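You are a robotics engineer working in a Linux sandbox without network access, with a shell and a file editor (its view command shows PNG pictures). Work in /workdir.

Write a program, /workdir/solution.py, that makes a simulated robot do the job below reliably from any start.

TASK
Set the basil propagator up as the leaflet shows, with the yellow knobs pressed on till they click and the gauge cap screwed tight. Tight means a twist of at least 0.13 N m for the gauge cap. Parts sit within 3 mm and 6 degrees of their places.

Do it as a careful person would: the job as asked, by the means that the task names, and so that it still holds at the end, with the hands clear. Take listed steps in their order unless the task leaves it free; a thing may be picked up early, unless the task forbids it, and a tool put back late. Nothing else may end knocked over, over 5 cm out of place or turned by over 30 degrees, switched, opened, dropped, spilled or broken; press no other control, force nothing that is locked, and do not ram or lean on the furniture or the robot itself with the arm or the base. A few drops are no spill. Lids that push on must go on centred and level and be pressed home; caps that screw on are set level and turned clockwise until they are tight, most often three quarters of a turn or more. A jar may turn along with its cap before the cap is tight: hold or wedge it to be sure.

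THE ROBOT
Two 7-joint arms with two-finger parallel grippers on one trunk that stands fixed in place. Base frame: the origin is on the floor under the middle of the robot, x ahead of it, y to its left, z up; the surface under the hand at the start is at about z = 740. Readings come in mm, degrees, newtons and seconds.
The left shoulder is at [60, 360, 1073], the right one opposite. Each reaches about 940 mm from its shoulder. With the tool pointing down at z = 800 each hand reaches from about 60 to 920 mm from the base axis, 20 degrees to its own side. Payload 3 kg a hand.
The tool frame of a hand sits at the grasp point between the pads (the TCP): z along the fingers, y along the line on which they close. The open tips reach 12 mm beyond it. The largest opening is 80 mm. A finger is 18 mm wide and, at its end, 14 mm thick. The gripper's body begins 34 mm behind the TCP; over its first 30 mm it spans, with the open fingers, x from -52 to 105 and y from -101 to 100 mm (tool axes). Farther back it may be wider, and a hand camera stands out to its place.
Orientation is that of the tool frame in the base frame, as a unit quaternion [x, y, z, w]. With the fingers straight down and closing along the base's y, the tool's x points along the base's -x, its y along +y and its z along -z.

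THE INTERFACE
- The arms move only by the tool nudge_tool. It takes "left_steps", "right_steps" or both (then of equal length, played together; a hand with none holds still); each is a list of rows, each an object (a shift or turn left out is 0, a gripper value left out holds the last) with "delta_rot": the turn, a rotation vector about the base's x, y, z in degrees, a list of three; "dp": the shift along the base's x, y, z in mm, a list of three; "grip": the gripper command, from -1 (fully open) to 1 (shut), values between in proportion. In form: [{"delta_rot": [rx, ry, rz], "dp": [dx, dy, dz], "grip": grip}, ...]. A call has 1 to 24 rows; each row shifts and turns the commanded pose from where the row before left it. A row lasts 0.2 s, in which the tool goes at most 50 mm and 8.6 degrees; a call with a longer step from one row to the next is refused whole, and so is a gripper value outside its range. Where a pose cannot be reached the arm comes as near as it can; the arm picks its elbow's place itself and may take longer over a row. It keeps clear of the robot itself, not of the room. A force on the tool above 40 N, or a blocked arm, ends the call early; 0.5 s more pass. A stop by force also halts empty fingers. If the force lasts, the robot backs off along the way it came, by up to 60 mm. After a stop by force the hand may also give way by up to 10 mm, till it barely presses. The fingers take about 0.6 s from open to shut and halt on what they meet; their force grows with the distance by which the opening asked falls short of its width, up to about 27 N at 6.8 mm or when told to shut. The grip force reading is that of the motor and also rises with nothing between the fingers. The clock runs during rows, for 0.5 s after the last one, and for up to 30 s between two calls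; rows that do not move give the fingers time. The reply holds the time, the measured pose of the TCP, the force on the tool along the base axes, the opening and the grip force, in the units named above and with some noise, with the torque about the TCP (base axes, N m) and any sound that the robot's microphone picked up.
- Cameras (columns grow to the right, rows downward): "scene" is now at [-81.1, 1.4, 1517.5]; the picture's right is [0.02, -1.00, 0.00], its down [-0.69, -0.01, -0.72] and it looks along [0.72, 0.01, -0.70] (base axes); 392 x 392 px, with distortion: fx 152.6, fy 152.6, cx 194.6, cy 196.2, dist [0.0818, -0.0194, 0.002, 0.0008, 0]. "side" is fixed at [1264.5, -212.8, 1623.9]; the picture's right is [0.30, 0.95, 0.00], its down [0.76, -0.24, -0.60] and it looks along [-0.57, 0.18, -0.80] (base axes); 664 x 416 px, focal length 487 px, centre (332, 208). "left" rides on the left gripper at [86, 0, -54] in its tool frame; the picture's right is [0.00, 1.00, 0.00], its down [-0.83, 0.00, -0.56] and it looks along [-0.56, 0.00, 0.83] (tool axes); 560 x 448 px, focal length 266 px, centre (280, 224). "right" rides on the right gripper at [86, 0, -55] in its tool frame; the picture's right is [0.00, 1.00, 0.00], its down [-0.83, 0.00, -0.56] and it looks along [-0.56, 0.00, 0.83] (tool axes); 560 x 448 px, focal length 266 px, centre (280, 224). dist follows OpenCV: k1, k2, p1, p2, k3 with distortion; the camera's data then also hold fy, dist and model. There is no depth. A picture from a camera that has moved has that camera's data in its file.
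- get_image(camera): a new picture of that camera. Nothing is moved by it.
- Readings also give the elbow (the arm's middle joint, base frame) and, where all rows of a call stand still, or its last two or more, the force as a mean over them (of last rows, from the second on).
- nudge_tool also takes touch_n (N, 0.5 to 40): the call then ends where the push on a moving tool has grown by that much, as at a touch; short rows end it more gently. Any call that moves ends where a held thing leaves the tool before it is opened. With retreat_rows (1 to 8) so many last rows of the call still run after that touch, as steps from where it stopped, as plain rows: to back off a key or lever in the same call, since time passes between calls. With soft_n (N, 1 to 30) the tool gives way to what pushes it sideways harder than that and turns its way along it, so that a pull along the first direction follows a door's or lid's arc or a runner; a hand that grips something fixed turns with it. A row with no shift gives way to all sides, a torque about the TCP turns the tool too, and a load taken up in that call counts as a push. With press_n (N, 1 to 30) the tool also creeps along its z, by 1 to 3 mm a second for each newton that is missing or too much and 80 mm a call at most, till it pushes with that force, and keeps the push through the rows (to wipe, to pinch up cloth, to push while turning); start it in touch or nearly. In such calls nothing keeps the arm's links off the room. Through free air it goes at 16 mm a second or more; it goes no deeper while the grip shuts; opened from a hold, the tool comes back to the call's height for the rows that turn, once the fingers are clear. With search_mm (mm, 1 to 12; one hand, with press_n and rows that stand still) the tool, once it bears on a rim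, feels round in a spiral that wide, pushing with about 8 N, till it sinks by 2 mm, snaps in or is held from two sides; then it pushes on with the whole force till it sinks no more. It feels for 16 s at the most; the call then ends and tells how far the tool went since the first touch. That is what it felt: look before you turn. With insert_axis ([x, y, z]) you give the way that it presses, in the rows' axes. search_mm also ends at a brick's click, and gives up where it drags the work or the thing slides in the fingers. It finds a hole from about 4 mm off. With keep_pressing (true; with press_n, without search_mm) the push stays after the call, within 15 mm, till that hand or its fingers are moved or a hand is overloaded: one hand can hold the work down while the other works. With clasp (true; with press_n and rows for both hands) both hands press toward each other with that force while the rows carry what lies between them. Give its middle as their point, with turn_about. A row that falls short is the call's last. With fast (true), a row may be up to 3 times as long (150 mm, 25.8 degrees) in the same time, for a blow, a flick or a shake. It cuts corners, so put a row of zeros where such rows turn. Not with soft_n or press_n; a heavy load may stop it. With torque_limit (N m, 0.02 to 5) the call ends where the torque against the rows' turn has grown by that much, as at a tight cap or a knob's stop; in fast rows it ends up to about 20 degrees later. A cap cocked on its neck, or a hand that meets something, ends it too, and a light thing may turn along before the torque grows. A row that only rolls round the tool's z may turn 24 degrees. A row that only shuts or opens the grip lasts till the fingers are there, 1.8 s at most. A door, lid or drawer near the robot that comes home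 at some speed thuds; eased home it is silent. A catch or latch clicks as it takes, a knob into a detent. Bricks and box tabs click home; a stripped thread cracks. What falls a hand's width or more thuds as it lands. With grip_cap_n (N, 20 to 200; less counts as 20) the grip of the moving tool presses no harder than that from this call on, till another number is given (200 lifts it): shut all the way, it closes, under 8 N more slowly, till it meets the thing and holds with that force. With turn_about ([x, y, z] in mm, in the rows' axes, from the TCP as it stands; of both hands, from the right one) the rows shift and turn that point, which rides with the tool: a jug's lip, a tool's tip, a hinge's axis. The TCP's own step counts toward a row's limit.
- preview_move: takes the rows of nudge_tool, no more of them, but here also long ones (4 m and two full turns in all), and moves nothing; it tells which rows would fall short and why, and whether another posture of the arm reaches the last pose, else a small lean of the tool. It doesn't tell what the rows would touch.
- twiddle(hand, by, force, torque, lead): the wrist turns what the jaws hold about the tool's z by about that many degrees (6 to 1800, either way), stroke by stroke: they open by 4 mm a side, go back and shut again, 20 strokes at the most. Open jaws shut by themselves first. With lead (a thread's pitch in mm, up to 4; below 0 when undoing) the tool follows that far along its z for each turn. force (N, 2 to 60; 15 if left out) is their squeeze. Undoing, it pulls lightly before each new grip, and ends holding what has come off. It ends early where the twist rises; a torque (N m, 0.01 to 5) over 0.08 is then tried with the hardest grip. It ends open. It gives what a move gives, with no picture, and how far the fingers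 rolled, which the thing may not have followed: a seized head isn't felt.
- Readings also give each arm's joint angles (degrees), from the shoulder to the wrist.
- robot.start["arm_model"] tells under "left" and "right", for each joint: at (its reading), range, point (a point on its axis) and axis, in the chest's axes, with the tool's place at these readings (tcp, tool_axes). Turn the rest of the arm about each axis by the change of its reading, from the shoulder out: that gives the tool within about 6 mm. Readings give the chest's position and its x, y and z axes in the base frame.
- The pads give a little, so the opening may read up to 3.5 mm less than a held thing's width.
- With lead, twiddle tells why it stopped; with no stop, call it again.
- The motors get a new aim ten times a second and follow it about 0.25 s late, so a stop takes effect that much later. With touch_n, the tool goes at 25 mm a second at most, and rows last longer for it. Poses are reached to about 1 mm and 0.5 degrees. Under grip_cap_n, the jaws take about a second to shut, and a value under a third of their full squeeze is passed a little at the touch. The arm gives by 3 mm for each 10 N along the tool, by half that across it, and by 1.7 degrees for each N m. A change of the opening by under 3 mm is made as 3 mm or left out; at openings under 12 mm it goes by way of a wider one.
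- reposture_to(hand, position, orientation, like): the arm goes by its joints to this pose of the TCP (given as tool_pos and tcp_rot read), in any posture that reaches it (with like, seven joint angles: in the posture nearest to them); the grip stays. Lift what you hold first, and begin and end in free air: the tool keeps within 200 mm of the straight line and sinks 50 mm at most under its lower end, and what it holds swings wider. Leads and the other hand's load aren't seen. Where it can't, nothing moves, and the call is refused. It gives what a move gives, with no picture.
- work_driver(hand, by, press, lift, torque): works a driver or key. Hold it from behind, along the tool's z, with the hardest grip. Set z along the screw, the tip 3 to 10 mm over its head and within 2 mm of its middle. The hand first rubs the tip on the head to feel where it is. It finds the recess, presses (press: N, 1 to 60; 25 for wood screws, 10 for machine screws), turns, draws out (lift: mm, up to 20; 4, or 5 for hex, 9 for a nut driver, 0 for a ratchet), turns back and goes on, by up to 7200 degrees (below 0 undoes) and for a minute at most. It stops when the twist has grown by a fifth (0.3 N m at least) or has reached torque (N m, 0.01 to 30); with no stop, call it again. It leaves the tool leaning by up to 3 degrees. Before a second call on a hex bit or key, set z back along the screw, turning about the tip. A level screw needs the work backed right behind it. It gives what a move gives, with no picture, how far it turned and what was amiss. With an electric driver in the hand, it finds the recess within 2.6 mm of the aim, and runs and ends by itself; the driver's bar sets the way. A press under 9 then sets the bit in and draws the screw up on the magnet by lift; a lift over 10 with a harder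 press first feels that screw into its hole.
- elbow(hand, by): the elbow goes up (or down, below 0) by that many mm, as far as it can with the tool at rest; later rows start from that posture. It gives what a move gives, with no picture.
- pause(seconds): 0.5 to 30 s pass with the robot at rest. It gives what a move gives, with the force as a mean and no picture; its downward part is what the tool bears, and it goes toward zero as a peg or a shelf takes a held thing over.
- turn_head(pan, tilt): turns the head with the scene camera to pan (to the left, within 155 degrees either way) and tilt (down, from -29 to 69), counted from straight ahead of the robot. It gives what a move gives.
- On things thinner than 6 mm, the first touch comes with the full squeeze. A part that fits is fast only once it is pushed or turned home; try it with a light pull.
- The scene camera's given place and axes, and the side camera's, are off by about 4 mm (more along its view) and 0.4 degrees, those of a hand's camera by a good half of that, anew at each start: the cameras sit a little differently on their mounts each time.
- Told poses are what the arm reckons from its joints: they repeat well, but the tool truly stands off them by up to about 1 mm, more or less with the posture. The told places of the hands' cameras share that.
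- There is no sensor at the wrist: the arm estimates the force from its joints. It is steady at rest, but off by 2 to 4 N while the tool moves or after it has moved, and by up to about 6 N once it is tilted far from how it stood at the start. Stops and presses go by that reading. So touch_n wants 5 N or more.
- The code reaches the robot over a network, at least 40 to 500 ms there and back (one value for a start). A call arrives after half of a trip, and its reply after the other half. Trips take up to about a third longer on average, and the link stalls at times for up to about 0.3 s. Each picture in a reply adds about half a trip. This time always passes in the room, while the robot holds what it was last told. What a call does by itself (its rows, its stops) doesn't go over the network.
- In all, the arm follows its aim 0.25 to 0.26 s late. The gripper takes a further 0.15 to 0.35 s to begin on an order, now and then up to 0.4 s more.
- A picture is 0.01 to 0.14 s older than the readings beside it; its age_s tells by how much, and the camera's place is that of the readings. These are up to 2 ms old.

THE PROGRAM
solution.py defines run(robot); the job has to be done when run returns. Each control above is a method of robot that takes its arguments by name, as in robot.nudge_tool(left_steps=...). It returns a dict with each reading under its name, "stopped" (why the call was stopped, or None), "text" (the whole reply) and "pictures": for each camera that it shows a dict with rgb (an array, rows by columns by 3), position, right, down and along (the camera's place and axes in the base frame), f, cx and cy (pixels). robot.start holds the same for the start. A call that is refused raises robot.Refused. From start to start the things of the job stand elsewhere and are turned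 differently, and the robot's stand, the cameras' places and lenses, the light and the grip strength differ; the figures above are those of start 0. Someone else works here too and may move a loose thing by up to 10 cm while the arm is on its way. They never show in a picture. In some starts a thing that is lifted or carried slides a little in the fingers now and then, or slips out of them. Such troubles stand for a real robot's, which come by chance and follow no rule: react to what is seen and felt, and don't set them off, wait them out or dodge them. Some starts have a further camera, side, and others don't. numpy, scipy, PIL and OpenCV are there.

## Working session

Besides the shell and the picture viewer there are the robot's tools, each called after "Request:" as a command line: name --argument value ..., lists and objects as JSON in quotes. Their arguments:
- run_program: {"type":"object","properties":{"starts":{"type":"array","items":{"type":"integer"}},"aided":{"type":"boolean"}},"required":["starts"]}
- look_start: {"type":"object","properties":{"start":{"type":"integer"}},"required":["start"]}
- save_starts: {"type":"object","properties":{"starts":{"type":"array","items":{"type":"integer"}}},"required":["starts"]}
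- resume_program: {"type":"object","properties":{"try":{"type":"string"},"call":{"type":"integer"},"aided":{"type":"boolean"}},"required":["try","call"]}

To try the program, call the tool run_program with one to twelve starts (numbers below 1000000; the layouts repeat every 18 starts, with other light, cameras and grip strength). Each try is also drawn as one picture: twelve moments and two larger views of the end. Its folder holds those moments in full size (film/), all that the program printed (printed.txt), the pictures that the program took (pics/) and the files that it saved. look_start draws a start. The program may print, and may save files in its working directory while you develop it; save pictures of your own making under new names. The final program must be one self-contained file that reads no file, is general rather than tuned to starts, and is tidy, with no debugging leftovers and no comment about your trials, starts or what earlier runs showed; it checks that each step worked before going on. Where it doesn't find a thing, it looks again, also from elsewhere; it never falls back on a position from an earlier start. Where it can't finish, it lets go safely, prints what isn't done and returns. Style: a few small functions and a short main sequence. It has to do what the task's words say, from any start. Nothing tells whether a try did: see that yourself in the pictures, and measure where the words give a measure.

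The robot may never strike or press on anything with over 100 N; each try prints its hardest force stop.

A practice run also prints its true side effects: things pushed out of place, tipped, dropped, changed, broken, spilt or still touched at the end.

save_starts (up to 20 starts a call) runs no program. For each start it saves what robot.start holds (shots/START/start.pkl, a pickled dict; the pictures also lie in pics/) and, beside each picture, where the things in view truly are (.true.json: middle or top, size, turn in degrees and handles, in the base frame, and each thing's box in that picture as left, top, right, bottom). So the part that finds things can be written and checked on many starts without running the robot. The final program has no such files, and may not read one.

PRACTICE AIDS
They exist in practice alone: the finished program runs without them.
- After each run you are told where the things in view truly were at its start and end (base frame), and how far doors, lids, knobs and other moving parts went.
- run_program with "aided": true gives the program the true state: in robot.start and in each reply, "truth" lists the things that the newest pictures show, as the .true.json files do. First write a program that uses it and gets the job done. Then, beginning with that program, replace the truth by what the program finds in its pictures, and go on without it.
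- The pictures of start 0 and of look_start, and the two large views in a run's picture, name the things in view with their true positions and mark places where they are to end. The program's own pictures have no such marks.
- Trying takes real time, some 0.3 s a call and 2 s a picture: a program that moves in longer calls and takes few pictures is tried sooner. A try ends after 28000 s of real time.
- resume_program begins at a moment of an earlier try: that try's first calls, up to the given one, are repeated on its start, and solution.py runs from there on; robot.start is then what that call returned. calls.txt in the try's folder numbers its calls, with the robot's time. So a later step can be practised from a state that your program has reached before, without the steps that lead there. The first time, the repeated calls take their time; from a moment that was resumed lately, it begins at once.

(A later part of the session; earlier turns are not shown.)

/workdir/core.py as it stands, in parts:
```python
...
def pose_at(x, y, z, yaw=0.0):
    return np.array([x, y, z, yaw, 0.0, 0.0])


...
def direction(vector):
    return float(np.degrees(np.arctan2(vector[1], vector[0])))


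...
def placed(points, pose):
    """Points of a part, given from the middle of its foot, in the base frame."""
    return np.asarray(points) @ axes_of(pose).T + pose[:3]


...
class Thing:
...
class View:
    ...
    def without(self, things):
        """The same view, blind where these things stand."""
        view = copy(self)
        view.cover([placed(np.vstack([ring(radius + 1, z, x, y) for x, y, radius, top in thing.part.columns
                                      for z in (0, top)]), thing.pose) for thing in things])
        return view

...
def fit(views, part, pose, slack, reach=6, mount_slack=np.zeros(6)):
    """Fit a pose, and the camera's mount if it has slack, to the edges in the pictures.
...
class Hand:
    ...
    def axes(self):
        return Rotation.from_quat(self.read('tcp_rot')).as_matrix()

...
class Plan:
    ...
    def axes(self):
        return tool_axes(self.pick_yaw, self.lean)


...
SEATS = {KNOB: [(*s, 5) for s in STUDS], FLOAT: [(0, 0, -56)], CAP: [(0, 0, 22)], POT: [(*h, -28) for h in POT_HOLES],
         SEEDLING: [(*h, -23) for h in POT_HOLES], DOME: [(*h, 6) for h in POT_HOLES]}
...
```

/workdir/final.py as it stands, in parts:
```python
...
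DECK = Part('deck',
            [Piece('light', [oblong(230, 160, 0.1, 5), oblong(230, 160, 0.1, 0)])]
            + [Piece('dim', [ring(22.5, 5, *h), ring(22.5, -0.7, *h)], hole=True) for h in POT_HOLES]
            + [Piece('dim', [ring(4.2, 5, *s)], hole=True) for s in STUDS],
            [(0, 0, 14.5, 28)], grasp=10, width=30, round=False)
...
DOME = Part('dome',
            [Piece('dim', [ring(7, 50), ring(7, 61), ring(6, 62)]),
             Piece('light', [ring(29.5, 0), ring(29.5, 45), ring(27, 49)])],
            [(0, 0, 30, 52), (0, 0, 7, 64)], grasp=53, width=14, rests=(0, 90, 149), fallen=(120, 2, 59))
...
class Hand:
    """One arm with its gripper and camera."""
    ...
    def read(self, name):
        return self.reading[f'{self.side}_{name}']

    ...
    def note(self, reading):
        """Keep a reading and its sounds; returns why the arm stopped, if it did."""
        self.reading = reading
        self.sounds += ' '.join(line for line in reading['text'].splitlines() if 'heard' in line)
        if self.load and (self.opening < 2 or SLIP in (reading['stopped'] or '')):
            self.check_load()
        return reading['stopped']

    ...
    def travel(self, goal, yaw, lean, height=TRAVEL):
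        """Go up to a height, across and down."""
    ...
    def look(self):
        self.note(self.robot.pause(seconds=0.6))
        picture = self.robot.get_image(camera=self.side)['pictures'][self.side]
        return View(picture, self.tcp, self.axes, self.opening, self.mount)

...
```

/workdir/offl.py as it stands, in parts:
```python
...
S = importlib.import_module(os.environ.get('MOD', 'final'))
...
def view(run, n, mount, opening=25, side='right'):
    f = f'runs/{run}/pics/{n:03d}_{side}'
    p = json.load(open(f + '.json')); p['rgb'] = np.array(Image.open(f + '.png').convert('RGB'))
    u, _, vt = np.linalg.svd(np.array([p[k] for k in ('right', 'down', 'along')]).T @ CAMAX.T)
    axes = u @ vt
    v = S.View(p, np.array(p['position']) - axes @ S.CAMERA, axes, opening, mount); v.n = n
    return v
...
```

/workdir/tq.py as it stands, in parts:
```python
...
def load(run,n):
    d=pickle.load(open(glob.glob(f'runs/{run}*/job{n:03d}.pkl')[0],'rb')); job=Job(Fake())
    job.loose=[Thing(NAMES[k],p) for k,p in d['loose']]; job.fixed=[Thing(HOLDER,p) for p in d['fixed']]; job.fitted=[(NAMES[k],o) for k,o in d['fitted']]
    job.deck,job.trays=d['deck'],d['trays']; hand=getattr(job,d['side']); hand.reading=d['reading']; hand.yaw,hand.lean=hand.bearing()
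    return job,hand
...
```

View /workdir/v/m.png

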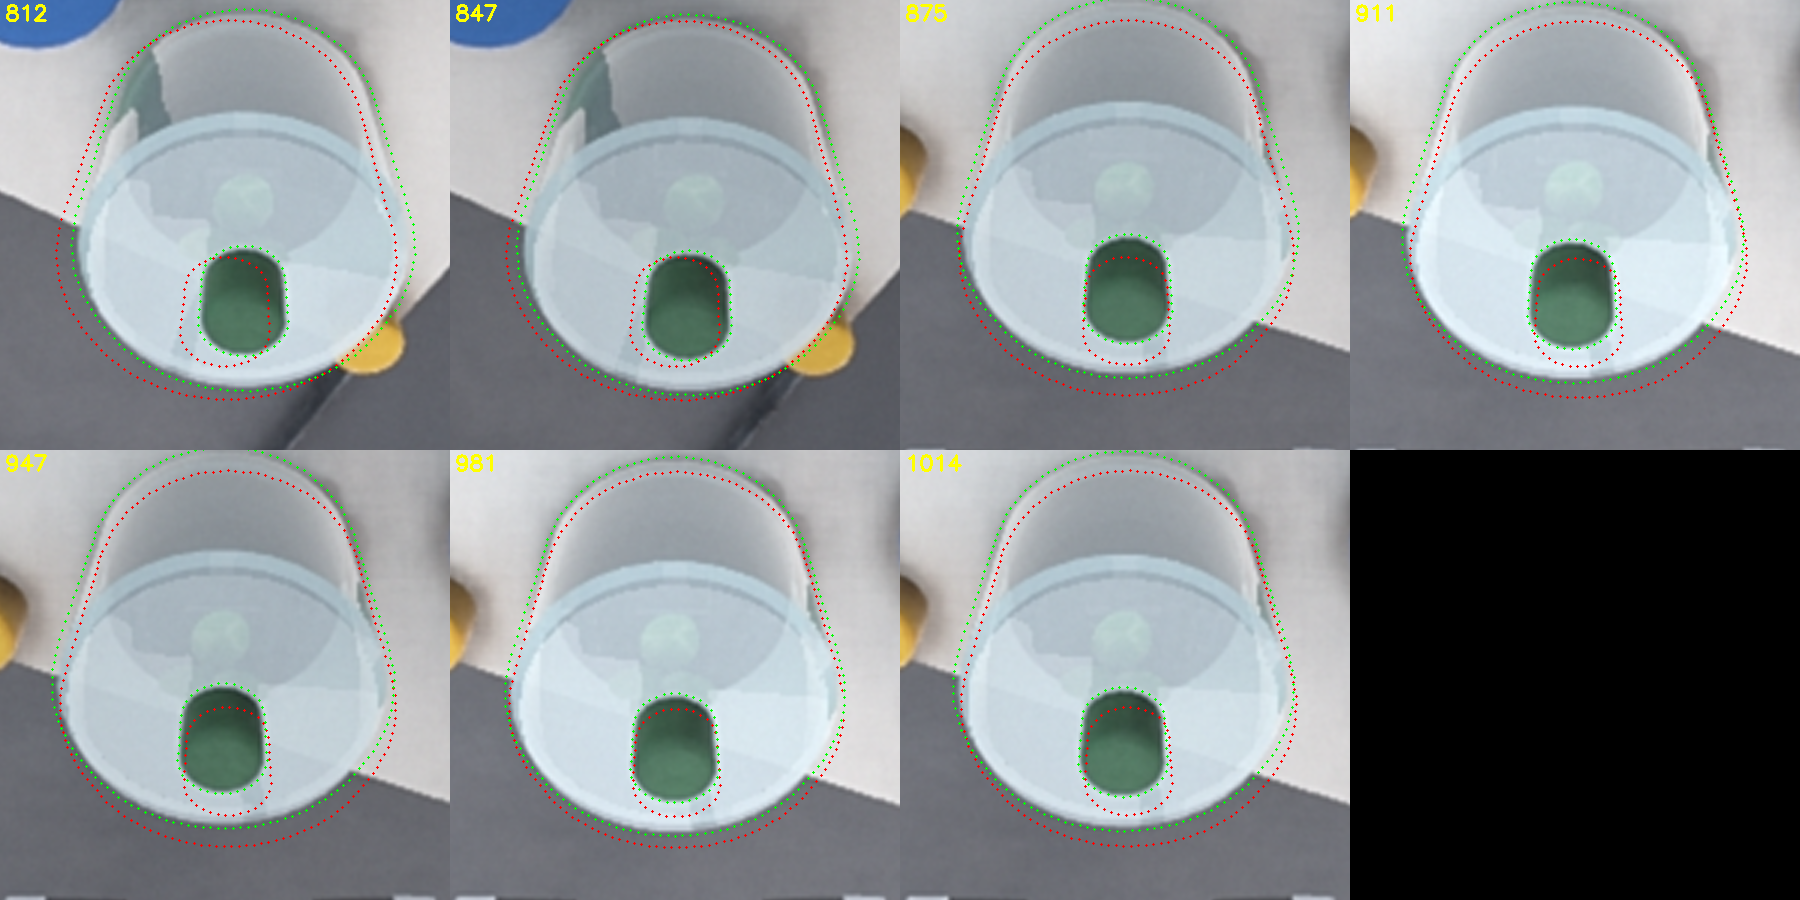

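```bash
cd /workdir; cat > t_1024b.py <<'E'
from offl import *
R='038_start1024'; mount=np.zeros(6)
deck=S.pose_at(638,-45,S.RIM,-90)
things=[S.Thing(p,S.pose_at(*S.placed(o,deck))) for p in (S.KNOB,S.CAP) for o in S.SEATS[p]]
vs=[view(R,n,mount,80).without(things) for n in (379,382,385)]
for reach in (10,3):
    deck,m=S.fit(vs,S.DECK,deck,[8,8,0,3,0,0],reach,mount_slack=np.array([3,3,3,.3,.3,.3]))
things+=[S.Thing(p,S.pose_at(*S.placed(o,deck))) for p in (S.POT,S.SEEDLING,S.DOME) for o in S.SEATS[p]]
for n in (379,382,385,411,414,421,439,449,467,477,495,506,528,540,578,589,631,635,638,642,645,649,653,656,661,665,668,671,674,677,682,685,689,692,695,699,702,706,710,713,717,720,724,728,735,741,745,753,757,761,768,774,777,784,802,805,812,815,823,827,837,840,847,864,867,875,878,886,889,901,911,947,981,1014):
    v=view(R,n,mount)
    d,m=S.fit([v.without(things)],S.DECK,deck,[4,4,4,1.5,0,0],10)
    if m>0.5: print(n,'cam',np.round(v.picture['position']),'yaw %.0f'%(S.direction(v.axes[:,0])-90),'d',(d-deck)[:4],round(m,2))
E
python t_1024b.py
```

```text
379 cam [597.  29. 979.] yaw -60 d [-0.18 -0.1   0.03 -0.02] 1.0
382 cam [555. -59. 979.] yaw 10 d [ 0.2   0.17 -0.2  -0.01] 0.99
385 cam [ 624. -129.  980.] yaw 80 d [-0.04 -0.18 -0.16  0.03] 1.0
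411 cam [599. -22. 957.] yaw 21 d [0.18 0.05 0.   0.07] 0.98
414 cam [599. -21. 921.] yaw 21 d [0.09 0.15 0.21 0.05] 1.0
421 cam [600. -22. 964.] yaw 21 d [ 0.4   0.1  -0.04  0.11] 0.99
439 cam [599. -73. 957.] yaw -17 d [-0.17 -0.06 -0.1  -0.05] 1.0
449 cam [598. -73. 964.] yaw -17 d [-0.06 -0.27  0.11 -0.25] 1.0
467 cam [606. -78. 956.] yaw -266 d [ 0.34 -0.36  0.09 -0.15] 1.0
477 cam [604. -78. 964.] yaw -266 d [ 0.74 -0.29  0.09 -0.15] 1.0
495 cam [ 517. -122.  956.] yaw 16 d [ 0.27 -0.67 -2.04 -0.13] 0.98
506 cam [ 515. -122.  963.] yaw 16 d [ 0.06 -0.5  -1.26 -0.14] 0.99
528 cam [600. -22. 975.] yaw 21 d [ 0.83 -0.29  0.11 -0.15] 1.0
540 cam [600. -22. 964.] yaw 21 d [ 0.96  0.07  0.01 -0.09] 1.0
578 cam [599. -73. 973.] yaw -17 d [ 0.54 -0.41 -0.44 -0.2 ] 1.0
589 cam [599. -73. 964.] yaw -17 d [ 0.2  -0.04  0.18 -0.24] 1.0
635 cam [ 549. -375.  948.] yaw 59 d [-0.5  -1.87 -1.77 -0.19] 1.0
638 cam [ 690. -363.  948.] yaw -231 d [-0.54 -0.75 -2.01 -0.13] 1.0
642 cam [ 481. -251. 1041.] yaw 0 d [-1.15 -1.25 -3.36 -0.09] 1.0
653 cam [ 678. -452.  948.] yaw 50 d [-0.46 -1.97 -3.89 -0.76] 1.0
661 cam [645. -73. 949.] yaw -240 d [-1.43 -1.55 -3.52 -0.36] 1.0
665 cam [ 482. -250. 1040.] yaw 0 d [-0.55 -1.59 -2.8  -0.3 ] 1.0
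668 cam [ 560. -381. 1000.] yaw 0 d [-1.02 -2.07 -3.04 -0.5 ] 1.0
671 cam [ 482. -250. 1041.] yaw -0 d [-0.75 -1.68 -2.49 -0.29] 1.0
682 cam [ 765. -455.  949.] yaw 50 d [-0.25 -2.56 -3.69 -0.22] 1.0
689 cam [ 481. -250. 1040.] yaw 0 d [-0.76 -1.7  -2.82 -0.26] 1.0
699 cam [ 668. -525.  949.] yaw 43 d [ 0.02 -1.67 -3.97 -0.51] 1.0
706 cam [ 481. -250. 1040.] yaw 0 d [-0.78 -1.65 -2.63 -0.33] 1.0
724 cam [ 762. -444.  964.] yaw -270 d [-0.2  -1.41 -3.86 -0.23] 0.91
741 cam [510.  12. 975.] yaw -6 d [-0.54 -1.9  -2.55 -0.25] 0.96
745 cam [510.  11. 939.] yaw -6 d [-0.49 -1.98 -2.63 -0.27] 1.0
753 cam [510.  16. 964.] yaw -6 d [-0.48 -1.89 -2.62 -0.28] 1.0
757 cam [ 840. -444.  965.] yaw 90 d [ 0.55 -1.78 -3.55 -0.84] 1.0
774 cam [ 511. -108.  974.] yaw 6 d [-0.37 -1.93 -3.5  -0.28] 0.99
777 cam [ 510. -108.  939.] yaw 6 d [-1.44 -0.47 -0.18 -0.26] 1.0
784 cam [ 510. -109.  964.] yaw 6 d [-0.39 -2.11 -3.41 -0.28] 0.98
802 cam [ 604.  -38. 1019.] yaw 31 d [-0.36 -1.51 -3.   -0.32] 0.98
805 cam [604. -38. 984.] yaw 31 d [-0.36 -1.77 -3.   -0.27] 1.0
812 cam [606. -37. 964.] yaw 31 d [-1.02 -2.42 -2.29 -0.32] 1.0
815 cam [ 482. -250. 1040.] yaw -0 d [-0.26 -1.87 -2.86 -0.35] 1.0
823 cam [719. -69. 969.] yaw -239 d [-0.59 -2.21 -2.59 -0.34] 1.0
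827 cam [605. -40. 969.] yaw 31 d [-1.17 -2.32 -2.3  -0.32] 1.0
837 cam [ 606.  -38. 1018.] yaw 30 d [-0.36 -1.49 -3.25 -0.36] 1.0
840 cam [605. -40. 983.] yaw 31 d [-0.5  -1.79 -3.04 -0.2 ] 1.0
847 cam [606. -36. 964.] yaw 31 d [-1.   -2.33 -2.21 -0.25] 1.0
864 cam [ 600. -135. 1018.] yaw 23 d [-0.76 -1.45 -3.3  -0.3 ] 1.0
867 cam [ 599. -136.  983.] yaw 23 d [-0.38 -1.73 -3.47 -0.32] 0.99
875 cam [ 600. -132.  964.] yaw 23 d [-0.43 -1.41 -3.63 -0.28] 1.0
878 cam [ 482. -251. 1040.] yaw 1 d [-0.51 -1.79 -3.03 -0.24] 1.0
886 cam [ 709. -179.  970.] yaw -247 d [-0.5  -1.74 -2.76 -0.34] 1.0
889 cam [ 600. -135.  969.] yaw 23 d [-0.39 -1.59 -3.47 -0.29] 1.0
901 cam [ 602. -131. 1018.] yaw 23 d [-0.52 -1.69 -3.16 -0.31] 0.99
911 cam [ 600. -134.  964.] yaw 23 d [-0.55 -1.73 -3.55 -0.29] 1.0
947 cam [ 600. -132.  964.] yaw 23 d [-0.46 -1.54 -3.76 -0.33] 1.0
981 cam [ 600. -133.  964.] yaw 23 d [-0.65 -1.52 -3.42 -0.31] 1.0
1014 cam [ 600. -133.  964.] yaw 23 d [-0.51 -1.61 -3.52 -0.3 ] 1.0
```

```bash
cd /workdir; python - <<'E'
from PIL import Image, ImageDraw
ns=[589,593,598,611,617,628,631,635,638,642,645,649]
m=Image.new('RGB',(392*4,314*3))
for i,n in enumerate(ns):
    im=Image.open(f'runs/038_start1024/pics/{n}_right.png').convert('RGB').resize((392,314)); ImageDraw.Draw(im).text((5,5),str(n),fill=(255,255,0)); m.paste(im,(392*(i%4),314*(i//4)))
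m.save('v/m.png')
E
grep -n "get_image\|preview" runs/038_start1024/calls.txt | awk '{print $1,$2,$4}' | sed 's/^[0-9]*://' | awk '$1>520 && $1<640' | tr '\n' ';'; grep -c . runs/038_start1024/calls.txt; sed -n 545,600p runs/038_start1024/calls.txt | tr '\n' ';'; grep -h " J \[" runs/036_start*/log.txt | wc -l;  grep -c " J \[" runs/03[46]_start*/log.txt; python - <<'E'
import pickle,glob
f=sorted(glob.glob('shots/*/start.pkl'))[0]; s=pickle.load(open(f,'rb')); print(s['arm_model']['right']['range'])
E
```

```text
524 1006.2 get_image;527 1009.8 get_image;535 1024.1 get_image;539 1034.2 get_image;543 1042.5 get_image;556 1061.6 get_image;562 1073.4 get_image;563 1089.8 preview_move;572 1111.4 get_image;575 1117.4 get_image;579 1127.0 get_image;582 1132.9 get_image;586 1144.2 get_image;589 1149.4 get_image;592 1155.5 get_image;596 1165.3 get_image;599 1171.2 get_image;604 1182.0 get_image;608 1191.0 get_image;611 1195.4 get_image;614 1199.8 get_image;617 1205.4 get_image;620 1211.3 get_image;624 1221.1 get_image;627 1227.1 get_image;631 1237.6 get_image;634 1243.9 get_image;637 1249.9 get_image;961
545 1045.6 s nudge_tool;546 1046.8 s nudge_tool;547 1049.8 s nudge_tool;548 1051.2 s nudge_tool;549 1053.1 s nudge_tool;550 1054.4 s nudge_tool;551 1055.5 s nudge_tool;552 1056.9 s nudge_tool;553 1058.7 s nudge_tool;554 1059.8 s nudge_tool;555 1061.2 s pause;556 1061.6 s get_image;557 1064.2 s nudge_tool;558 1069.3 s nudge_tool;559 1070.5 s nudge_tool;560 1071.5 s nudge_tool;561 1073.0 s pause;562 1073.4 s get_image;563 1089.8 s preview_move;564 1091.1 s nudge_tool;565 1094.4 s nudge_tool;566 1096.5 s nudge_tool;567 1099.6 s nudge_tool;568 1101.1 s nudge_tool;569 1103.7 s nudge_tool;570 1109.4 s nudge_tool;571 1111.0 s pause;572 1111.4 s get_image;573 1115.4 s nudge_tool;574 1117.0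 s pause;575 1117.4 s get_image;576 1123.2 s nudge_tool;577 1125.2 s nudge_tool;578 1126.7 s pause;579 1127.0 s get_image;580 1131.1 s nudge_tool;581 1132.5 s pause;582 1132.9 s get_image;583 1140.7 s nudge_tool;584 1142.3 s nudge_tool;585 1143.8 s pause;586 1144.2 s get_image;587 1147.6 s nudge_tool;588 1149.1 s pause;589 1149.4 s get_image;590 1153.6 s nudge_tool;591 1155.1 s pause;592 1155.5 s get_image;593 1161.3 s nudge_tool;594 1163.3 s nudge_tool;595 1164.9 s pause;596 1165.3 s get_image;597 1169.3 s nudge_tool;598 1170.8 s pause;599 1171.2 s get_image;600 1174.3 s nudge_tool;7
runs/034_start284/log.txt:0
runs/034_start285/log.txt:0
runs/034_start286/log.txt:0
runs/034_start287/log.txt:0
runs/034_start288/log.txt:0
runs/034_start289/log.txt:0
runs/034_start290/log.txt:0
runs/034_start291/log.txt:0
runs/034_start292/log.txt:0
runs/034_start293/log.txt:0
runs/034_start294/log.txt:0
runs/034_start295/log.txt:7
runs/036_start306/log.txt:0
runs/036_start307/log.txt:0
runs/036_start308/log.txt:0
runs/036_start309/log.txt:0
runs/036_start310/log.txt:3
runs/036_start311/log.txt:0
runs/036_start312/log.txt:0
runs/036_start313/log.txt:0
runs/036_start314/log.txt:0
runs/036_start315/log.txt:4
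runs/036_start316/log.txt:0
runs/036_start317/log.txt:0
[[-164.0, 164.0], [-99.0, 99.0], [-164.0, 164.0], [6.0, 174.0], [-164.0, 164.0], [-33.0, 179.0], [-209.0, 119.0]]
```

View /workdir/v/m.png

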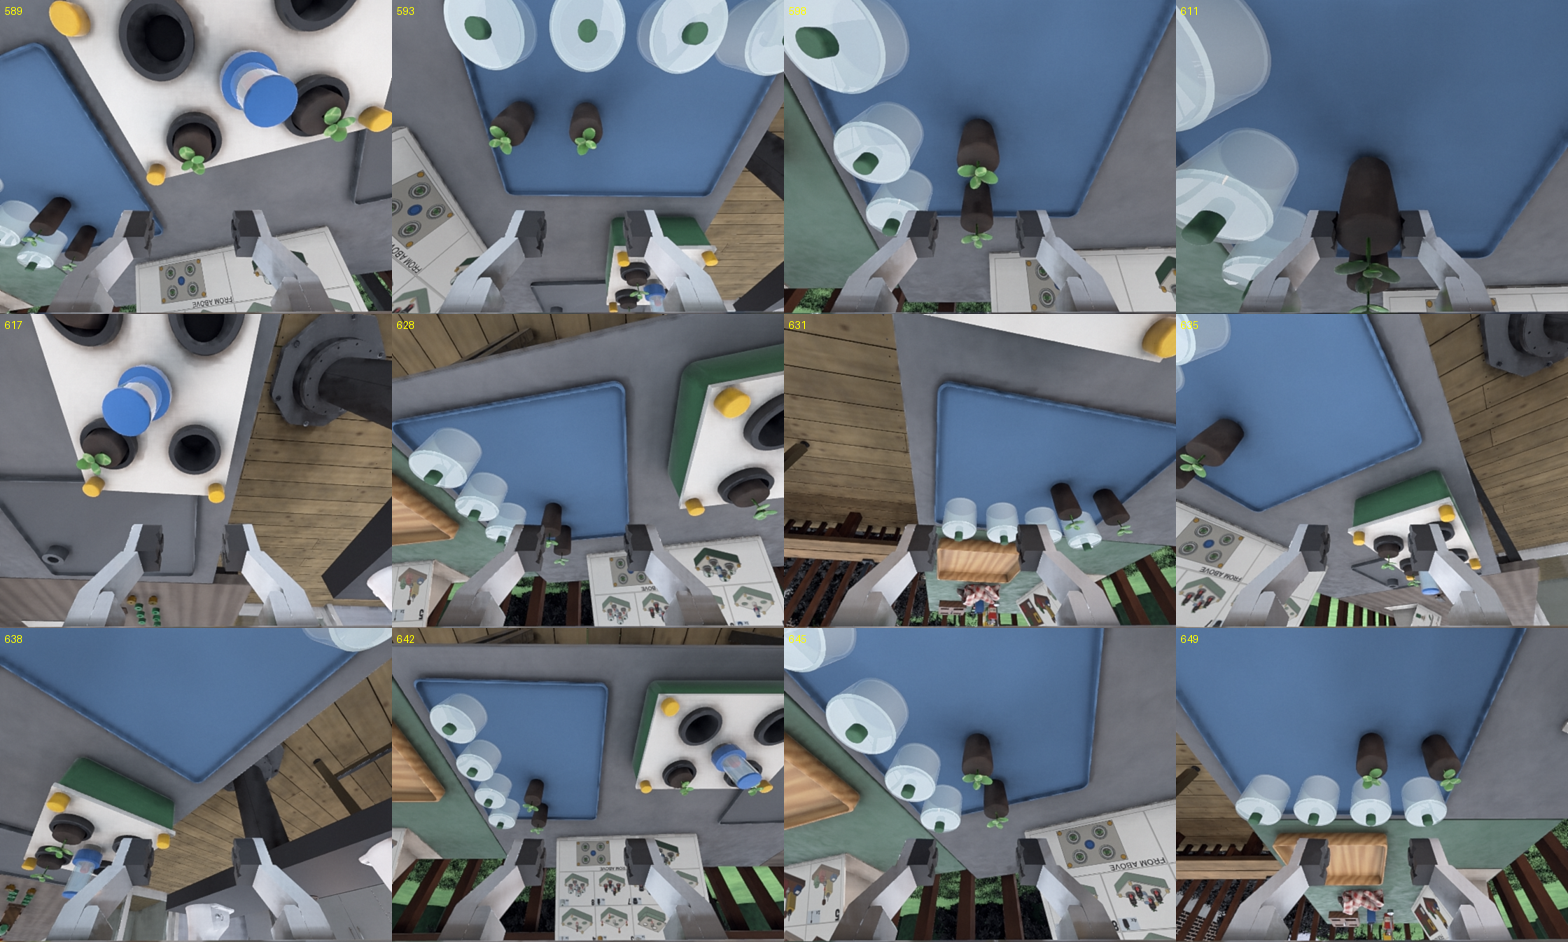

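```bash
cd /workdir; md5sum final.py solution.py; cp final.py final_037.py; cat final.py > solution.py; cat >> solution.py <<'E'


def run(robot):
    np.set_printoptions(precision=2, suppress=True, linewidth=200)
    hand = Hand(robot, 'right'); hand.mount[:] = [1.56, -0.93, 1.09, 0.22, 0.19, 0.08]
    deck = pose_at(638.32, -44.67, 800, -89.64)
    things = [Thing(p, pose_at(*placed(o, deck))) for p in SEATS for o in SEATS[p] if p is not DOME]
    def say(tag): print(tag, hand.tcp, 'yaw %.0f' % hand.yaw, 'J', np.round(hand.read('joint angles')), 'elbow', hand.read('elbow'))
    def measure(tag):
        hand.travel(np.array([679., -98, 925]), 23., 0.); say(tag)
        d, m = fit([hand.look().without(things)], DECK, deck, [4, 4, 4, 1.5, 0, 0], 10); print('   deck', (d - deck)[:4], round(m, 2))
    say('start'); measure('before')
    hand.travel(np.array([470.0, -420.0, 980.0]), 0., 0.); say('retired')
    for by in (150, 150, 300):
        r = robot.elbow(hand='right', by=by); hand.note(r); say('elbow'); print([l for l in r['text'].splitlines() if not l.startswith(('left', 'right', 'chest', 'head'))])
    measure('after elbow')
    hand.travel(np.array([470.0, -420.0, 980.0]), 0., 0.)
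    try:
        r = robot.reposture_to(hand='right', position=[470, -420, 980], orientation=[0, 1, 0, 0], like=[-1, -8, 0.5, 133.5, 0.1, 54.6, -0.5]); hand.note(r); say('reposture'); print([l for l in r['text'].splitlines() if not l.startswith(('left', 'right', 'chest', 'head'))])
    except robot.Refused as e: print('refused', e)
    measure('after reposture')
E
```

```text
ba59183a277f8d4f397469aba5d6e291  final.py
ba59183a277f8d4f397469aba5d6e291  solution.py
```

Request:
resume_program --try "038_start1024" --call 584

```text
start 1024: the program ran to its end; ended at 1176 s after 15 calls; force stops 0; side effects: none; picture: runs/039_start1024/film.png
truly, at the start (base frame, mm): propagator tank middle [791.0, -49.0, 778.0], turned -16.0 degrees; planting deck middle [684.0, 241.0, 758.0], turned -87.0 degrees; level float middle [861.0, 300.0, 796.0], turned -87.0 degrees; seedling pot middle [609.0, -272.0, 766.0], turned -91.0 degrees; basil seedling middle [607.0, -354.0, 780.0], turned 179.0 degrees; clear dome middle [605.0, -439.0, 776.0], turned -91.0 degrees; seedling pot middle [686.0, -274.0, 766.0], turned -91.0 degrees; basil seedling middle [685.0, -356.0, 780.0], turned -146.0 degrees; clear dome middle [683.0, -441.0, 776.0], turned -91.0 degrees; seedling pot middle [764.0, -275.0, 766.0], turned -91.0 degrees; basil seedling middle [763.0, -357.0, 780.0], turned -111.0 degrees; clear dome middle [761.0, -442.0, 776.0], turned -91.0 degrees; seedling pot middle [842.0, -277.0, 766.0], turned -91.0 degrees; basil seedling middle [841.0, -359.0, 780.0], turned -76.0 degrees; clear dome middle [839.0, -444.0, 776.0], turned -91.0 degrees; locking knob middle [828.0, 370.0, 751.0], turned -85.0 degrees
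truly, at the end (base frame, mm): propagator tank middle [637.0, -44.0, 778.0], turned 90.0 degrees; planting deck middle [638.0, -45.0, 814.0], turned -90.0 degrees; level float middle [637.0, -44.0, 793.0], turned -128.0 degrees; seedling pot middle [679.0, -97.0, 794.0], turned -68.0 degrees; basil seedling middle [680.0, 7.0, 811.0], turned -161.0 degrees; clear dome middle [605.0, -439.0, 776.0], turned -91.0 degrees; seedling pot middle [597.0, 9.0, 794.0], turned -58.0 degrees; basil seedling middle [680.0, -99.0, 811.0], turned -164.0 degrees; clear dome middle [683.0, -441.0, 776.0], turned -91.0 degrees; seedling pot middle [597.0, -98.0, 794.0], turned -152.0 degrees; basil seedling middle [762.0, -357.0, 780.0], turned -120.0 degrees; clear dome middle [761.0, -442.0, 776.0], turned -91.0 degrees; seedling pot middle [680.0, 8.0, 794.0], turned -116.0 degrees; basil seedling middle [841.0, -359.0, 780.0], turned -76.0 degrees; clear dome middle [839.0, -444.0, 776.0], turned -91.0 degrees; locking knob middle [569.0, 59.0, 814.0], turned 155.0 degrees
start [ 574.3 -250.3 1001.9] yaw 0 J [-96.   8. 109. 135. -16.  39.  23.] elbow [136.0, -386.0, 1390.0]
before [678.8 -97.6 924.9] yaw 23 J [-120.  -40.  135.   96.   32.   58.  -18.] elbow [234.0, -174.9, 1278.9]
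   deck [-1.13 -1.13 -3.94 -0.23] 1.0
retired [ 469.7 -419.6  979.4] yaw 0 J [-128.   30.  119.  149.  -34.   52.   17.] elbow [39.9, -501.1, 1367.1]
elbow [ 470.  -419.8  979.9] yaw 0 J [-152.   19.  143.  150.  -16.   46.    3.] elbow [47.9, -422.9, 1393.1]
['clock: 1152.8']
elbow [ 470.2 -420.   980.3] yaw 0 J [-152.   19.  143.  150.  -16.   46.    3.] elbow [47.0, -423.9, 1393.0]
['clock: 1154.0']
elbow [ 470.2 -420.   980.3] yaw 0 J [-152.   19.  143.  150.  -16.   46.    3.] elbow [47.0, -423.9, 1393.0]
['clock: 1155.1']
after elbow [678.5 -98.4 924.6] yaw 23 J [-124.  -37.  141.   97.   27.   56.  -16.] elbow [240.1, -189.0, 1286.0]
   deck [-1.18 -1.16 -3.82 -0.22] 1.0
reposture [ 469.8 -420.3  979.9] yaw 0 J [-14. -15.   6. 150.   2.  45. -10.] elbow [57.0, -351.1, 1398.9]
['clock: 1170.0']
after reposture [678.9 -97.2 924.7] yaw 23 J [  8.  32.  18.  97. -12.  53.   7.] elbow [288.1, -304.1, 1300.1]
   deck [ 0.1  -0.15  0.02 -0.17] 1.0
```

```bash
cd /workdir; cp final_037.py solution.py; md5sum solution.py; diff -r src src_037 && echo same; cat ed.py; grep -n "travel(" src/*.py; grep -n "def slide_tank" -A112 src/f_steps.py | cut -c1-130
python - <<'E'
import pickle,glob,numpy as np
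for side in ('left','right'):
    J=[]
    for f in glob.glob('runs/03[46]_start*/job*.pkl'):
        d=pickle.load(open(f,'rb'))
        if d['side']==side: J.append(d['reading'][side+'_joint angles'])
    J=np.array(J); print(side,len(J))
    if len(J): print(np.round(np.percentile(J,[0,1,5,50,95,99,100],axis=0)))
E
```

```text
ba59183a277f8d4f397469aba5d6e291  solution.py
same
def sub(path, old, new, n=1):
    path='src/'+path if not path.startswith(('src/','x/')) else path
    s=open(path).read()
    assert s.count(old)>=1, (path, old)
    s=s.replace(old,new) if n==0 else s.replace(old,new,n)
    open(path,'w').write(s)
def between(path, a, b, new):
    """replace from the start of a up to the start of b (or the end)"""
    path='src/'+path
    s=open(path).read()
    i=s.index(a); j=len(s) if b is None else s.index(b,i+1)
    open(path,'w').write(s[:i]+new+s[j:])
src/d_hand.py:131:    def travel(self, goal, yaw, lean, height=TRAVEL):
src/d_hand.py:205:        self.travel(np.asarray(camera) - tool_axes(yaw, lean) @ CAMERA, yaw, lean)
src/d_hand.py:209:        self.travel(np.array([470.0, 420.0 * self.sign, 980.0]), 0.0, 0.0)
src/e_job.py:97:            hand.travel(point, yaw, 10.0)
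src/e_job.py:135:        hand.travel(pose[:3] + height * UP, hand.sign * yaw, 0.0, height=max(TRAVEL, pose[2] + height))
src/e_job.py:166:    hand.travel(hand.within_reach(above, FINGERS_DOWN, 10), side, 0.0)
src/e_job.py:170:    hand.travel(np.r_[grasp_point(part, pose, tool_axes(yaw, lean))[:2], top + 45], yaw, lean)
src/e_job.py:233:    hand.travel(point, yaw, lean, height=max(point[2], top + 25 + np.linalg.norm(hand.load[1])))
src/e_job.py:248:    hand.travel(point + 38 * UP, yaw, lean, height=max(880, hand.tcp[2] + 60))
src/e_job.py:303:    hand.travel(start + 70 * UP, plan.pick_yaw, plan.lean)
src/e_job.py:434:    hand.travel(np.r_[job.seat(offset)[:2], TRAVEL], hand.yaw, np.clip(hand.lean, -18, 28))
src/f_steps.py:20:    hand.travel(wall + 60 * UP, yaw, 0.0)
src/f_steps.py:85:    hand.travel(deck[:3] + 90 * neck, yaw, lean, height=max(TRAVEL, deck[2] + 130))
7:def slide_tank(job, hand, tank, goal):
8-    """Take the tank by a long wall and slide it over the table to a pose."""
9-    options = []
10-    for side, end, flip in product((90, -90), (90, -90), (90, -90)):
11-        normal, ahead = tank[3] + side, hand.heading(tank)
12-        swing, yaw = wrap(goal[3] + end - normal), ahead + 45 + wrap(normal + flip - ahead - 45)
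13-        wall = tank[:3] + turn(z=normal) @ TANK_WALL
14-        twist = max(abs(y - ahead - 20) for y in (yaw, yaw + swing))
15-        stretch = max(0, 15 - hand.spare_reach(wall + 60 * UP, tool_axes(yaw, 0)))
16-        options.append((twist + abs(swing) + 20 * stretch, normal, swing, yaw))
17-    _, normal, swing, yaw = min(options)
18-    wall = tank[:3] + turn(z=normal) @ TANK_WALL
19-    hand.open_to(36)
20-    hand.travel(wall + 60 * UP, yaw, 0.0)
21-    pose, match = fit([hand.look()], TANK, tank, FLAT, 10)
22-    require(match > 0.3 and apart(pose, tank) < 10, 'the tank is not where it was seen')
23-    require(not hand.move(wall, step=15, touch_n=10), 'the fingers do not get round the wall of the tank')
24-    hand.open_to(0)
25-    require(1 < hand.opening < 6, 'the fingers did not close on the wall of the tank')
26-    shares = np.linspace(0, 1, int(max(abs(swing) / 3, apart(tank, goal) / 8)) + 3)[1:]
27-    hand.run(hand.rows([(tank[:3] + s * (goal - tank)[:3] + turn(z=normal + s * swing) @ TANK_WALL + 0.5 * UP,
28-                         tool_axes(yaw + s * swing, 0)) for s in shares]))
29-    hand.yaw = hand.bearing()[0]
30-    hand.open_to(20)
31-    let_go(hand)
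32-
33-
34-def place_tank(job, hand):
35-    """Bring the tank between the trays, where both arms reach all over it; returns its pose."""
36-    tray = job.trays['left']
37-    for repeat in range(5):
38-        views = survey(hand)
39-        take_stock(job, hand, views)
40-        views[1] = hand.look_from(np.add(TANK_LOOKOUT, ELSEWHERE[repeat % len(ELSEWHERE)]), 0, 5)
41-        tank, match = detect(views, TANK, TABLE, TANK_AREA)[0]
42-        near = min([tray[0] - 82] + [t.pose[0] + 28 for t in job.loose if t.part is POT])
43-        goal = pose_at(max(near, tray[0] - 135), tray[1] - 288, TABLE, 90)
44-        if match > 0.4 and apart(tank, goal) < 12 and abs(wrap(tank[3] - goal[3], 180)) < 6:
45-            hand.retire()
46-            return tank
47-        if match > 0.4:
48-            attempt(slide_tank, job, hand, tank, goal)
49-    raise Trouble('the tank could not be brought to its place')
50-
51-
52-def find_deck(views):
53-    """The deck's pose; it may lie on its tray, on the tank or aslant on either."""
54-    best = fit(views, DECK, detect(views[:1], DECK, TRAY, DECK_AREA)[0][0], FREE)
55-    if best[1] < 0.55:
56-        spots = [pose for z in (755, 780, 805) for pose in candidates(views[:1], DECK, z, DECK_AREA, 2)]
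57-        starts = [pose + [0, 0, 0, 0, *tips] for pose in spots for tips in product((-15, 0, 15), repeat=2)]
58-        rough = sorted((fit(views, DECK, pose, [20, 20, 20, 10, 10, 10], 20) for pose in starts), key=lambda f: -f[1])
59-        best = max((fit(views, DECK, pose, [9, 9, 9, 5, 5, 5], 12) for pose, _ in rough[:6]), key=lambda f: f[1])
60-    require(best[1] > 0.3, 'the deck is not to be found')
61-    return best[0]
62-
63-
64-def survey_left(job, hand, repeat):
65-    """Find the deck and, the first time, the tray that it lies on with its parts; returns the deck's pose."""
66-    views = survey(hand, repeat)
67-    deck = find_deck(views)
68-    if not job.trays:
69-        yaw = wrap(deck[3] + 90, 180)
70-        job.trays['left'] = pose_at(*(deck[:3] - turn(z=yaw) @ DECK_ON_TRAY)[:2], TRAY, yaw)
71-        take_stock(job, hand, views)
72-        job.fixed = [Thing(HOLDER, t.pose) for t in job.loose if t.part is FLOAT]
73-    return deck
74-
75-
76-def take_deck(hand, deck):
77-    """Grip the deck by its neck, with the tool in line with the neck."""
78-    yaw = lean = 0.0
79-    if tilt_of(deck) > 3:
80-        away = np.degrees(np.arctan2(deck[4], -deck[5]))
81-        yaw = wrap(away + 40, 180) - 40
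82-        lean = tilt_of(deck) * np.cos(np.radians(yaw - away))
83-    neck = -tool_axes(yaw, lean)[:, 2]
84-    hand.open_to(50)
85-    hand.travel(deck[:3] + 90 * neck, yaw, lean, height=max(TRAVEL, deck[2] + 130))
86-    deck, match = fit([hand.look()], DECK, deck, FREE, 10)
87-    require(match > 0.5, 'the deck is not where it was seen')
88-    point = placed((0, 0, DECK.grasp + 12), deck)
89-    hand.settle(point + 25 * neck)
90-    hand.lower(point, 10)
91-    grip(hand, DECK, deck)
92-    hand.check_load()
93-
94-
95-def fit_deck(job, hand, repeat):
96-    """Set the deck on the studs of the tank; one that does not lie flat is first put back on its tray."""
97-    deck = survey_left(job, hand, repeat)
98-    if tilt_of(deck) > 2 or deck[2] > TRAY + 9:
99-        take_deck(hand, deck)
100-        return put_down(job, hand)
101-    if not hand.mount.any():
102-        deck = calibrate(hand, pose_at(*deck[:2], TRAY, deck[3]))
103-    hand.retire()
104-    tank = place_tank(job, job.right)
105-    tank, match = fit(circle_over(hand, tank, 190, (30, -70)), TANK, tank, [6, 6, 0, 3, 0, 0], 10)
106-    require(match > 0.3, 'the tank is not where it was seen')
107-    take_deck(hand, deck)
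108-    seat = pose_at(*tank[:2], RIM, tank[3])
109-    set_deck(hand, seat)
110-    deck, match = fit([hand.look()], DECK, seat, FREE)
111-    down = abs(deck[2] - RIM) < 2.5 and tilt_of(deck) < 1 and apart(deck, seat) < 5
112-    require(match > 0.5 and down, 'the deck is not down on its studs')
113-    job.deck = pose_at(*deck[:2], RIM, deck[3])
114-
115-
116-def mount_deck(job, hand):
117-    """Place the tank and set the deck on it, starting over after a mishap."""
118-    for repeat in range(7):
119-        attempt(fit_deck, job, hand, repeat)
left 184
[[-147.  -68.   10.   46.  -65.    7. -157.]
 [-124.  -61.   12.   47.  -51.   10. -124.]
 [ -65.   13.   20.   54.  -44.   28. -117.]
 [   0.   37.   30.   98.  -20.   52.   11.]
 [  25.   61.   76.  126.   -6.   69.   21.]
 [  31.   65.  120.  137.   59.   75.   29.]
 [  35.   68.  133.  140.   88.   85.   47.]]
right 296
[[ -77.   12.   22.   51.  -60.   32. -112.]
 [ -66.   12.   23.   69.  -56.   34. -101.]
 [ -33.   13.   25.   76.  -49.   35.  -37.]
 [  -8.   41.   43.   98.  -31.   56.   25.]
 [  11.   56.   64.  124.  -11.   68.   59.]
 [  17.   58.   70.  124.   -8.   70.   64.]
 [  19.   67.   76.  126.   -8.   81.   74.]]
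```

```bash
cd /workdir; python - <<'E'
import pickle,glob,numpy as np
for d in sorted(glob.glob('runs/03[46]_start*')):
    out=[]
    for f in sorted(glob.glob(d+'/job*.pkl')):
        j=pickle.load(open(f,'rb')); out.append(j['side'][0]+'%d'%j['reading'][j['side']+'_joint angles'][2])
    print(d[5:],int(d.split('start')[1])%18,' '.join(out))
E
sed -n 128,141p src/d_hand.py; sed -n 196,212p src/d_hand.py; sed -n 90,100p src/e_job.py; sed -n 130,138p src/e_job.py; sed -n 160,176p src/e_job.py; sed -n 430,438p src/e_job.py; cat strip.py
```

```text
034_start284 14 l46 l42 l48 l71 l46 l73 l74 l62 l55 r32 r32 r31 r51 r42 r40 r38 r43 r51 r48 r50 r54
034_start285 15 l48 l46 l52 l76 l50 l76 l57 l57 r25 r29 r28 r48 r37 r37 r36 r53 r46 r44 r46 r51
034_start286 16 l25 l28 l33 l27 l34 l32 r69 r58 r57 r71 r65 r56 r55 r69 r66 r63 r65 r66
034_start287 17 l20 l24 l27 l21 l41 l22 l24 r31 r34 r30 r50 r43 r42 r39 r57 r52 r50 r51 r56
034_start288 0 l23 l25 l25 l47 l35 l53 l56 l36 l36 l58 r31 r31 r31 r31 r35 r37 r36 r53 r48 r45 r47 r51
034_start289 1 l22 l25 l30 l24 l40 l30 l27 r26 r32 r27 r31 r38 r34 r34 r51 r43 r42 r44 r50
034_start290 2 l21 l24 l30 l23 l27 l30 r25 r51 r29 r27 r30 r39 r39 r37 r54 r48 r48 r49 r54
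034_start291 3 l22 l51 l29 l28 l34 l43 l32 l29 r23 r24 r25 r43 r33 r33 r32 r51 r42 r41 r43 r48
034_start292 4 l24 l27 l27 l33 l31 l28 r23 r23 r24 r43 r34 r34 r33 r51 r42 r40 r43 r48
034_start293 5 l21 l24 l29 l23 l45 l45 l39 l26 l26 r23 r28 r26 r30 r37 r33 r32 r49 r44 r41 r43 r49
034_start294 6 l15 l11 l21 l14 l32 l32 l9 l13 r27 r33 r31 r51 r40 r38 r36 r41 r49 r47 r48 r53
034_start295 7 l23 l25 l24 l44 l45 l29 l48 l17 l35 r23 r29 r26 r28 r37 r38 r36 r54 r48 r46 r49 r52
036_start306 0 l20 l24 l22 l42 l29 l42 l43 l20 l21 r24 r26 r25 r27 r29 r33 r32 r50 r43 r41 r43 r49
036_start307 1 l21 l25 l29 l24 l40 l31 l27 r35 r36 r33 r53 r44 r39 r38 r56 r50 r46 r50 r53
036_start308 2 l22 l26 l31 l26 l30 l34 r29 r32 r29 r35 r43 r40 r37 r57 r50 r48 r50 r53
036_start309 3 l25 l29 l29 l35 l45 l33 l30 r30 r28 r28 r48 r39 r36 r39 r55 r50 r47 r49 r52
036_start310 4 l131 l132 l118 l110 l112 l108 l111 l112 r22 r22 r23 r43 r33 r30 r46 r38 r55 r67 r45 r44 r45 r49
036_start311 5 l20 l23 l28 l22 l43 l42 l38 l24 l24 r23 r25 r25 r44 r49 r43 r44 r46 r63 r74 r75 r56 r52 r54 r57
036_start312 6 l32 l28 l35 l30 l58 l62 l42 l40 r34 r35 r33 r53 r42 r40 r40 r45 r51 r48 r50 r54 r68
036_start313 7 l25 l28 l28 l53 l54 l36 l61 l32 l46 r23 r49 r25 r21 r39 r30 r30 r28 r46 r40 r41 r43 r47
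036_start314 8 l20 l24 l28 l22 l44 l46 l29 l29 r24 r27 r27 r47 r36 r35 r32 r52 r44 r43 r44 r49
036_start315 9 l20 l19 l26 l20 l36 l12 l28 r32 r35 r31 r52 r42 r40 r39 r43 r53 r47 r50 r54
036_start316 10 l24 l28 l27 l34 l48 l25 l31 r66 r54 r54 r67 r62 r54 r53 r67 r64 r59 r61 r62
036_start317 11 l20 l23 l28 l22 l27 l26 r25 r30 r27 r44 r34 r33 r30 r36 r43 r40 r41 r47
            stopped = self.move(goal, step=step)
        require(not stopped, f'the {self.side} hand was stopped: {stopped}')

    def travel(self, goal, yaw, lean, height=TRAVEL):
        """Go up to a height, across and down."""
        if self.tcp[2] < height - 5:
            self.go(np.r_[self.tcp[:2], height])
        for way in self.stages(np.r_[goal[:2], max(height, goal[2]), yaw, lean]):
            self.go(way[:3], *way[3:])
        if goal[2] < height - 1:
            self.go(goal)

    def settle(self, goal, within=0.55):
        """Correct the play of the joints."""
        require(seen, f'the {thing.part.name} is not seen in the fingers')
        return view

    def look(self):
        self.note(self.robot.pause(seconds=0.6))
        picture = self.robot.get_image(camera=self.side)['pictures'][self.side]
        return View(picture, self.tcp, self.axes, self.opening, self.mount)

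    def look_from(self, camera, yaw=0.0, lean=0.0):
        self.travel(np.asarray(camera) - tool_axes(yaw, lean) @ CAMERA, yaw, lean)
        return self.look()

    def retire(self):
        self.travel(np.array([470.0, 420.0 * self.sign, 980.0]), 0.0, 0.0)


# ---------------------------------------------------------------- room for the hand
def examine(job, hand, part, spot):
    """Look at a spot from several sides; a part that is there, whichever way up, is noted. Returns whether it is."""
    floor, views = job.floor(spot), []
    for yaw in hand.heading(spot) + hand.sign * np.array([20, 90, -50, -120]):
        axes = tool_axes(yaw, 10)
        point = hand.within_reach(np.r_[spot[:2], max(TRAVEL, floor + 130)] - 30 * turn(z=yaw)[:, 0], axes, 10)
        if clearance(point, axes, hand.opening, np.zeros((0, 3)), floor) > 10:
            hand.travel(point, yaw, 10.0)
            views.append(hand.look().without(job.loose + job.on_deck() + job.base() * (floor == TRAY)))
    pose, match = locate(views, part, around(spot, 60), floor)
    right, left = job.area('all')[2:]

def circle_over(hand, pose, height, yaws):
    """Pictures from above a pose, with the hand turned to several headings."""
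    views = []
    for yaw in yaws:
        hand.travel(pose[:3] + height * UP, hand.sign * yaw, 0.0, height=max(TRAVEL, pose[2] + height))
        views.append(hand.look())
    return views

def sight(hand, thing, yaw, lean):
    """Locate a part exactly, from two sides; ends right above it and returns the height of its top."""
    part, gone = thing.part, f'the {thing.part.name} is not where it was seen'
    side = min((yaw - 90, yaw + 90), key=lambda y: abs(y - hand.heading(thing.pose) + 50 * hand.sign))
    top = placed(hull_points(part), thing.pose)[:, 2].max()
    above = np.r_[middle(part, thing.pose)[:2], max(TRAVEL, top + 45)]
    hand.travel(hand.within_reach(above, FINGERS_DOWN, 10), side, 0.0)
    views = [hand.look()]
    pose, match = fit(views, part, thing.pose, SHIFT)
    require(match > 0.3, gone)
    hand.travel(np.r_[grasp_point(part, pose, tool_axes(yaw, lean))[:2], top + 45], yaw, lean)
    views.append(hand.look())
    thing.pose, _ = fit(views, part, pose, [3, 3, 3, 0, 0, 0])
    require(shows(views[1], part, thing.pose), gone)
    return top




def view_seat(job, hand, part, offset):
    """A picture from above a seat."""
    hand.travel(np.r_[job.seat(offset)[:2], TRAVEL], hand.yaw, np.clip(hand.lean, -18, 28))
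    view = hand.look()
    follow_deck(job, [view.without([Thing(part, job.seat(offset))])])
    return view

"""core.py without its log calls -> final.py, with a few checks"""
import ast, builtins, re
src = open('core.py').read(); lines = src.split('\n'); drop = set()
for n in ast.walk(ast.parse(src)):
    if isinstance(n, ast.Expr) and isinstance(n.value, ast.Call) and getattr(n.value.func, 'id', '') == 'log':
        calls = {ast.unparse(c.func) for a in n.value.args for c in ast.walk(a) if isinstance(c, ast.Call)}
        assert calls <= {'round', 'np.array', 'dump', 'hand.read', 'tilt_of', 'hand.bearing'} or all('split' in c for c in calls), calls
        drop |= set(range(n.lineno - 1, n.end_lineno))
out = '\n'.join(l for i, l in enumerate(lines) if i not in drop)
out = re.sub(r'\n+(# -{20,})', r'\n\n\n\1', out).rstrip('\n') + '\n'
open('final.py', 'w').write(out)
tree = ast.parse(out)
loads = [n.id for n in ast.walk(tree) if isinstance(n, ast.Name) and isinstance(n.ctx, ast.Load)] + [n.attr for n in ast.walk(tree) if isinstance(n, ast.Attribute)]
stores = {n.id for n in ast.walk(tree) if isinstance(n, ast.Name) and isinstance(n.ctx, ast.Store)} | {n.name for n in ast.walk(tree) if isinstance(n, (ast.FunctionDef, ast.ClassDef, ast.ExceptHandler))} \
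    | {a.arg for n in ast.walk(tree) if isinstance(n, ast.arguments) for a in n.args + n.kwonlyargs + [x for x in (n.vararg, n.kwarg) if x]} | {(a.asname or a.name) for n in ast.walk(tree) if isinstance(n, (ast.Import, ast.ImportFrom)) for a in n.names}
print('undefined', {n.id for n in ast.walk(tree) if isinstance(n, ast.Name)} - stores - set(dir(builtins)))
print('unused', stores - set(loads))
for f in ast.walk(tree):
    if isinstance(f, ast.FunctionDef):
        st = {n.id for n in ast.walk(f) if isinstance(n, ast.Name) and isinstance(n.ctx, ast.Store)} | {a.arg for a in f.args.args}
        ld = {n.id for n in ast.walk(f) if isinstance(n, ast.Name) and isinstance(n.ctx, ast.Load)}
        if st - ld - {'_', 'self'}: print(' unused in', f.name, st - ld - {'_', 'self'})
        top = {n.name for n in tree.body if isinstance(n, ast.FunctionDef)}
        if st & top: print(' shadows in', f.name, st & top)
print('long', [i + 1 for i, l in enumerate(out.split('\n')) if len(l) > 120], 'lines', out.count('\n'))
```

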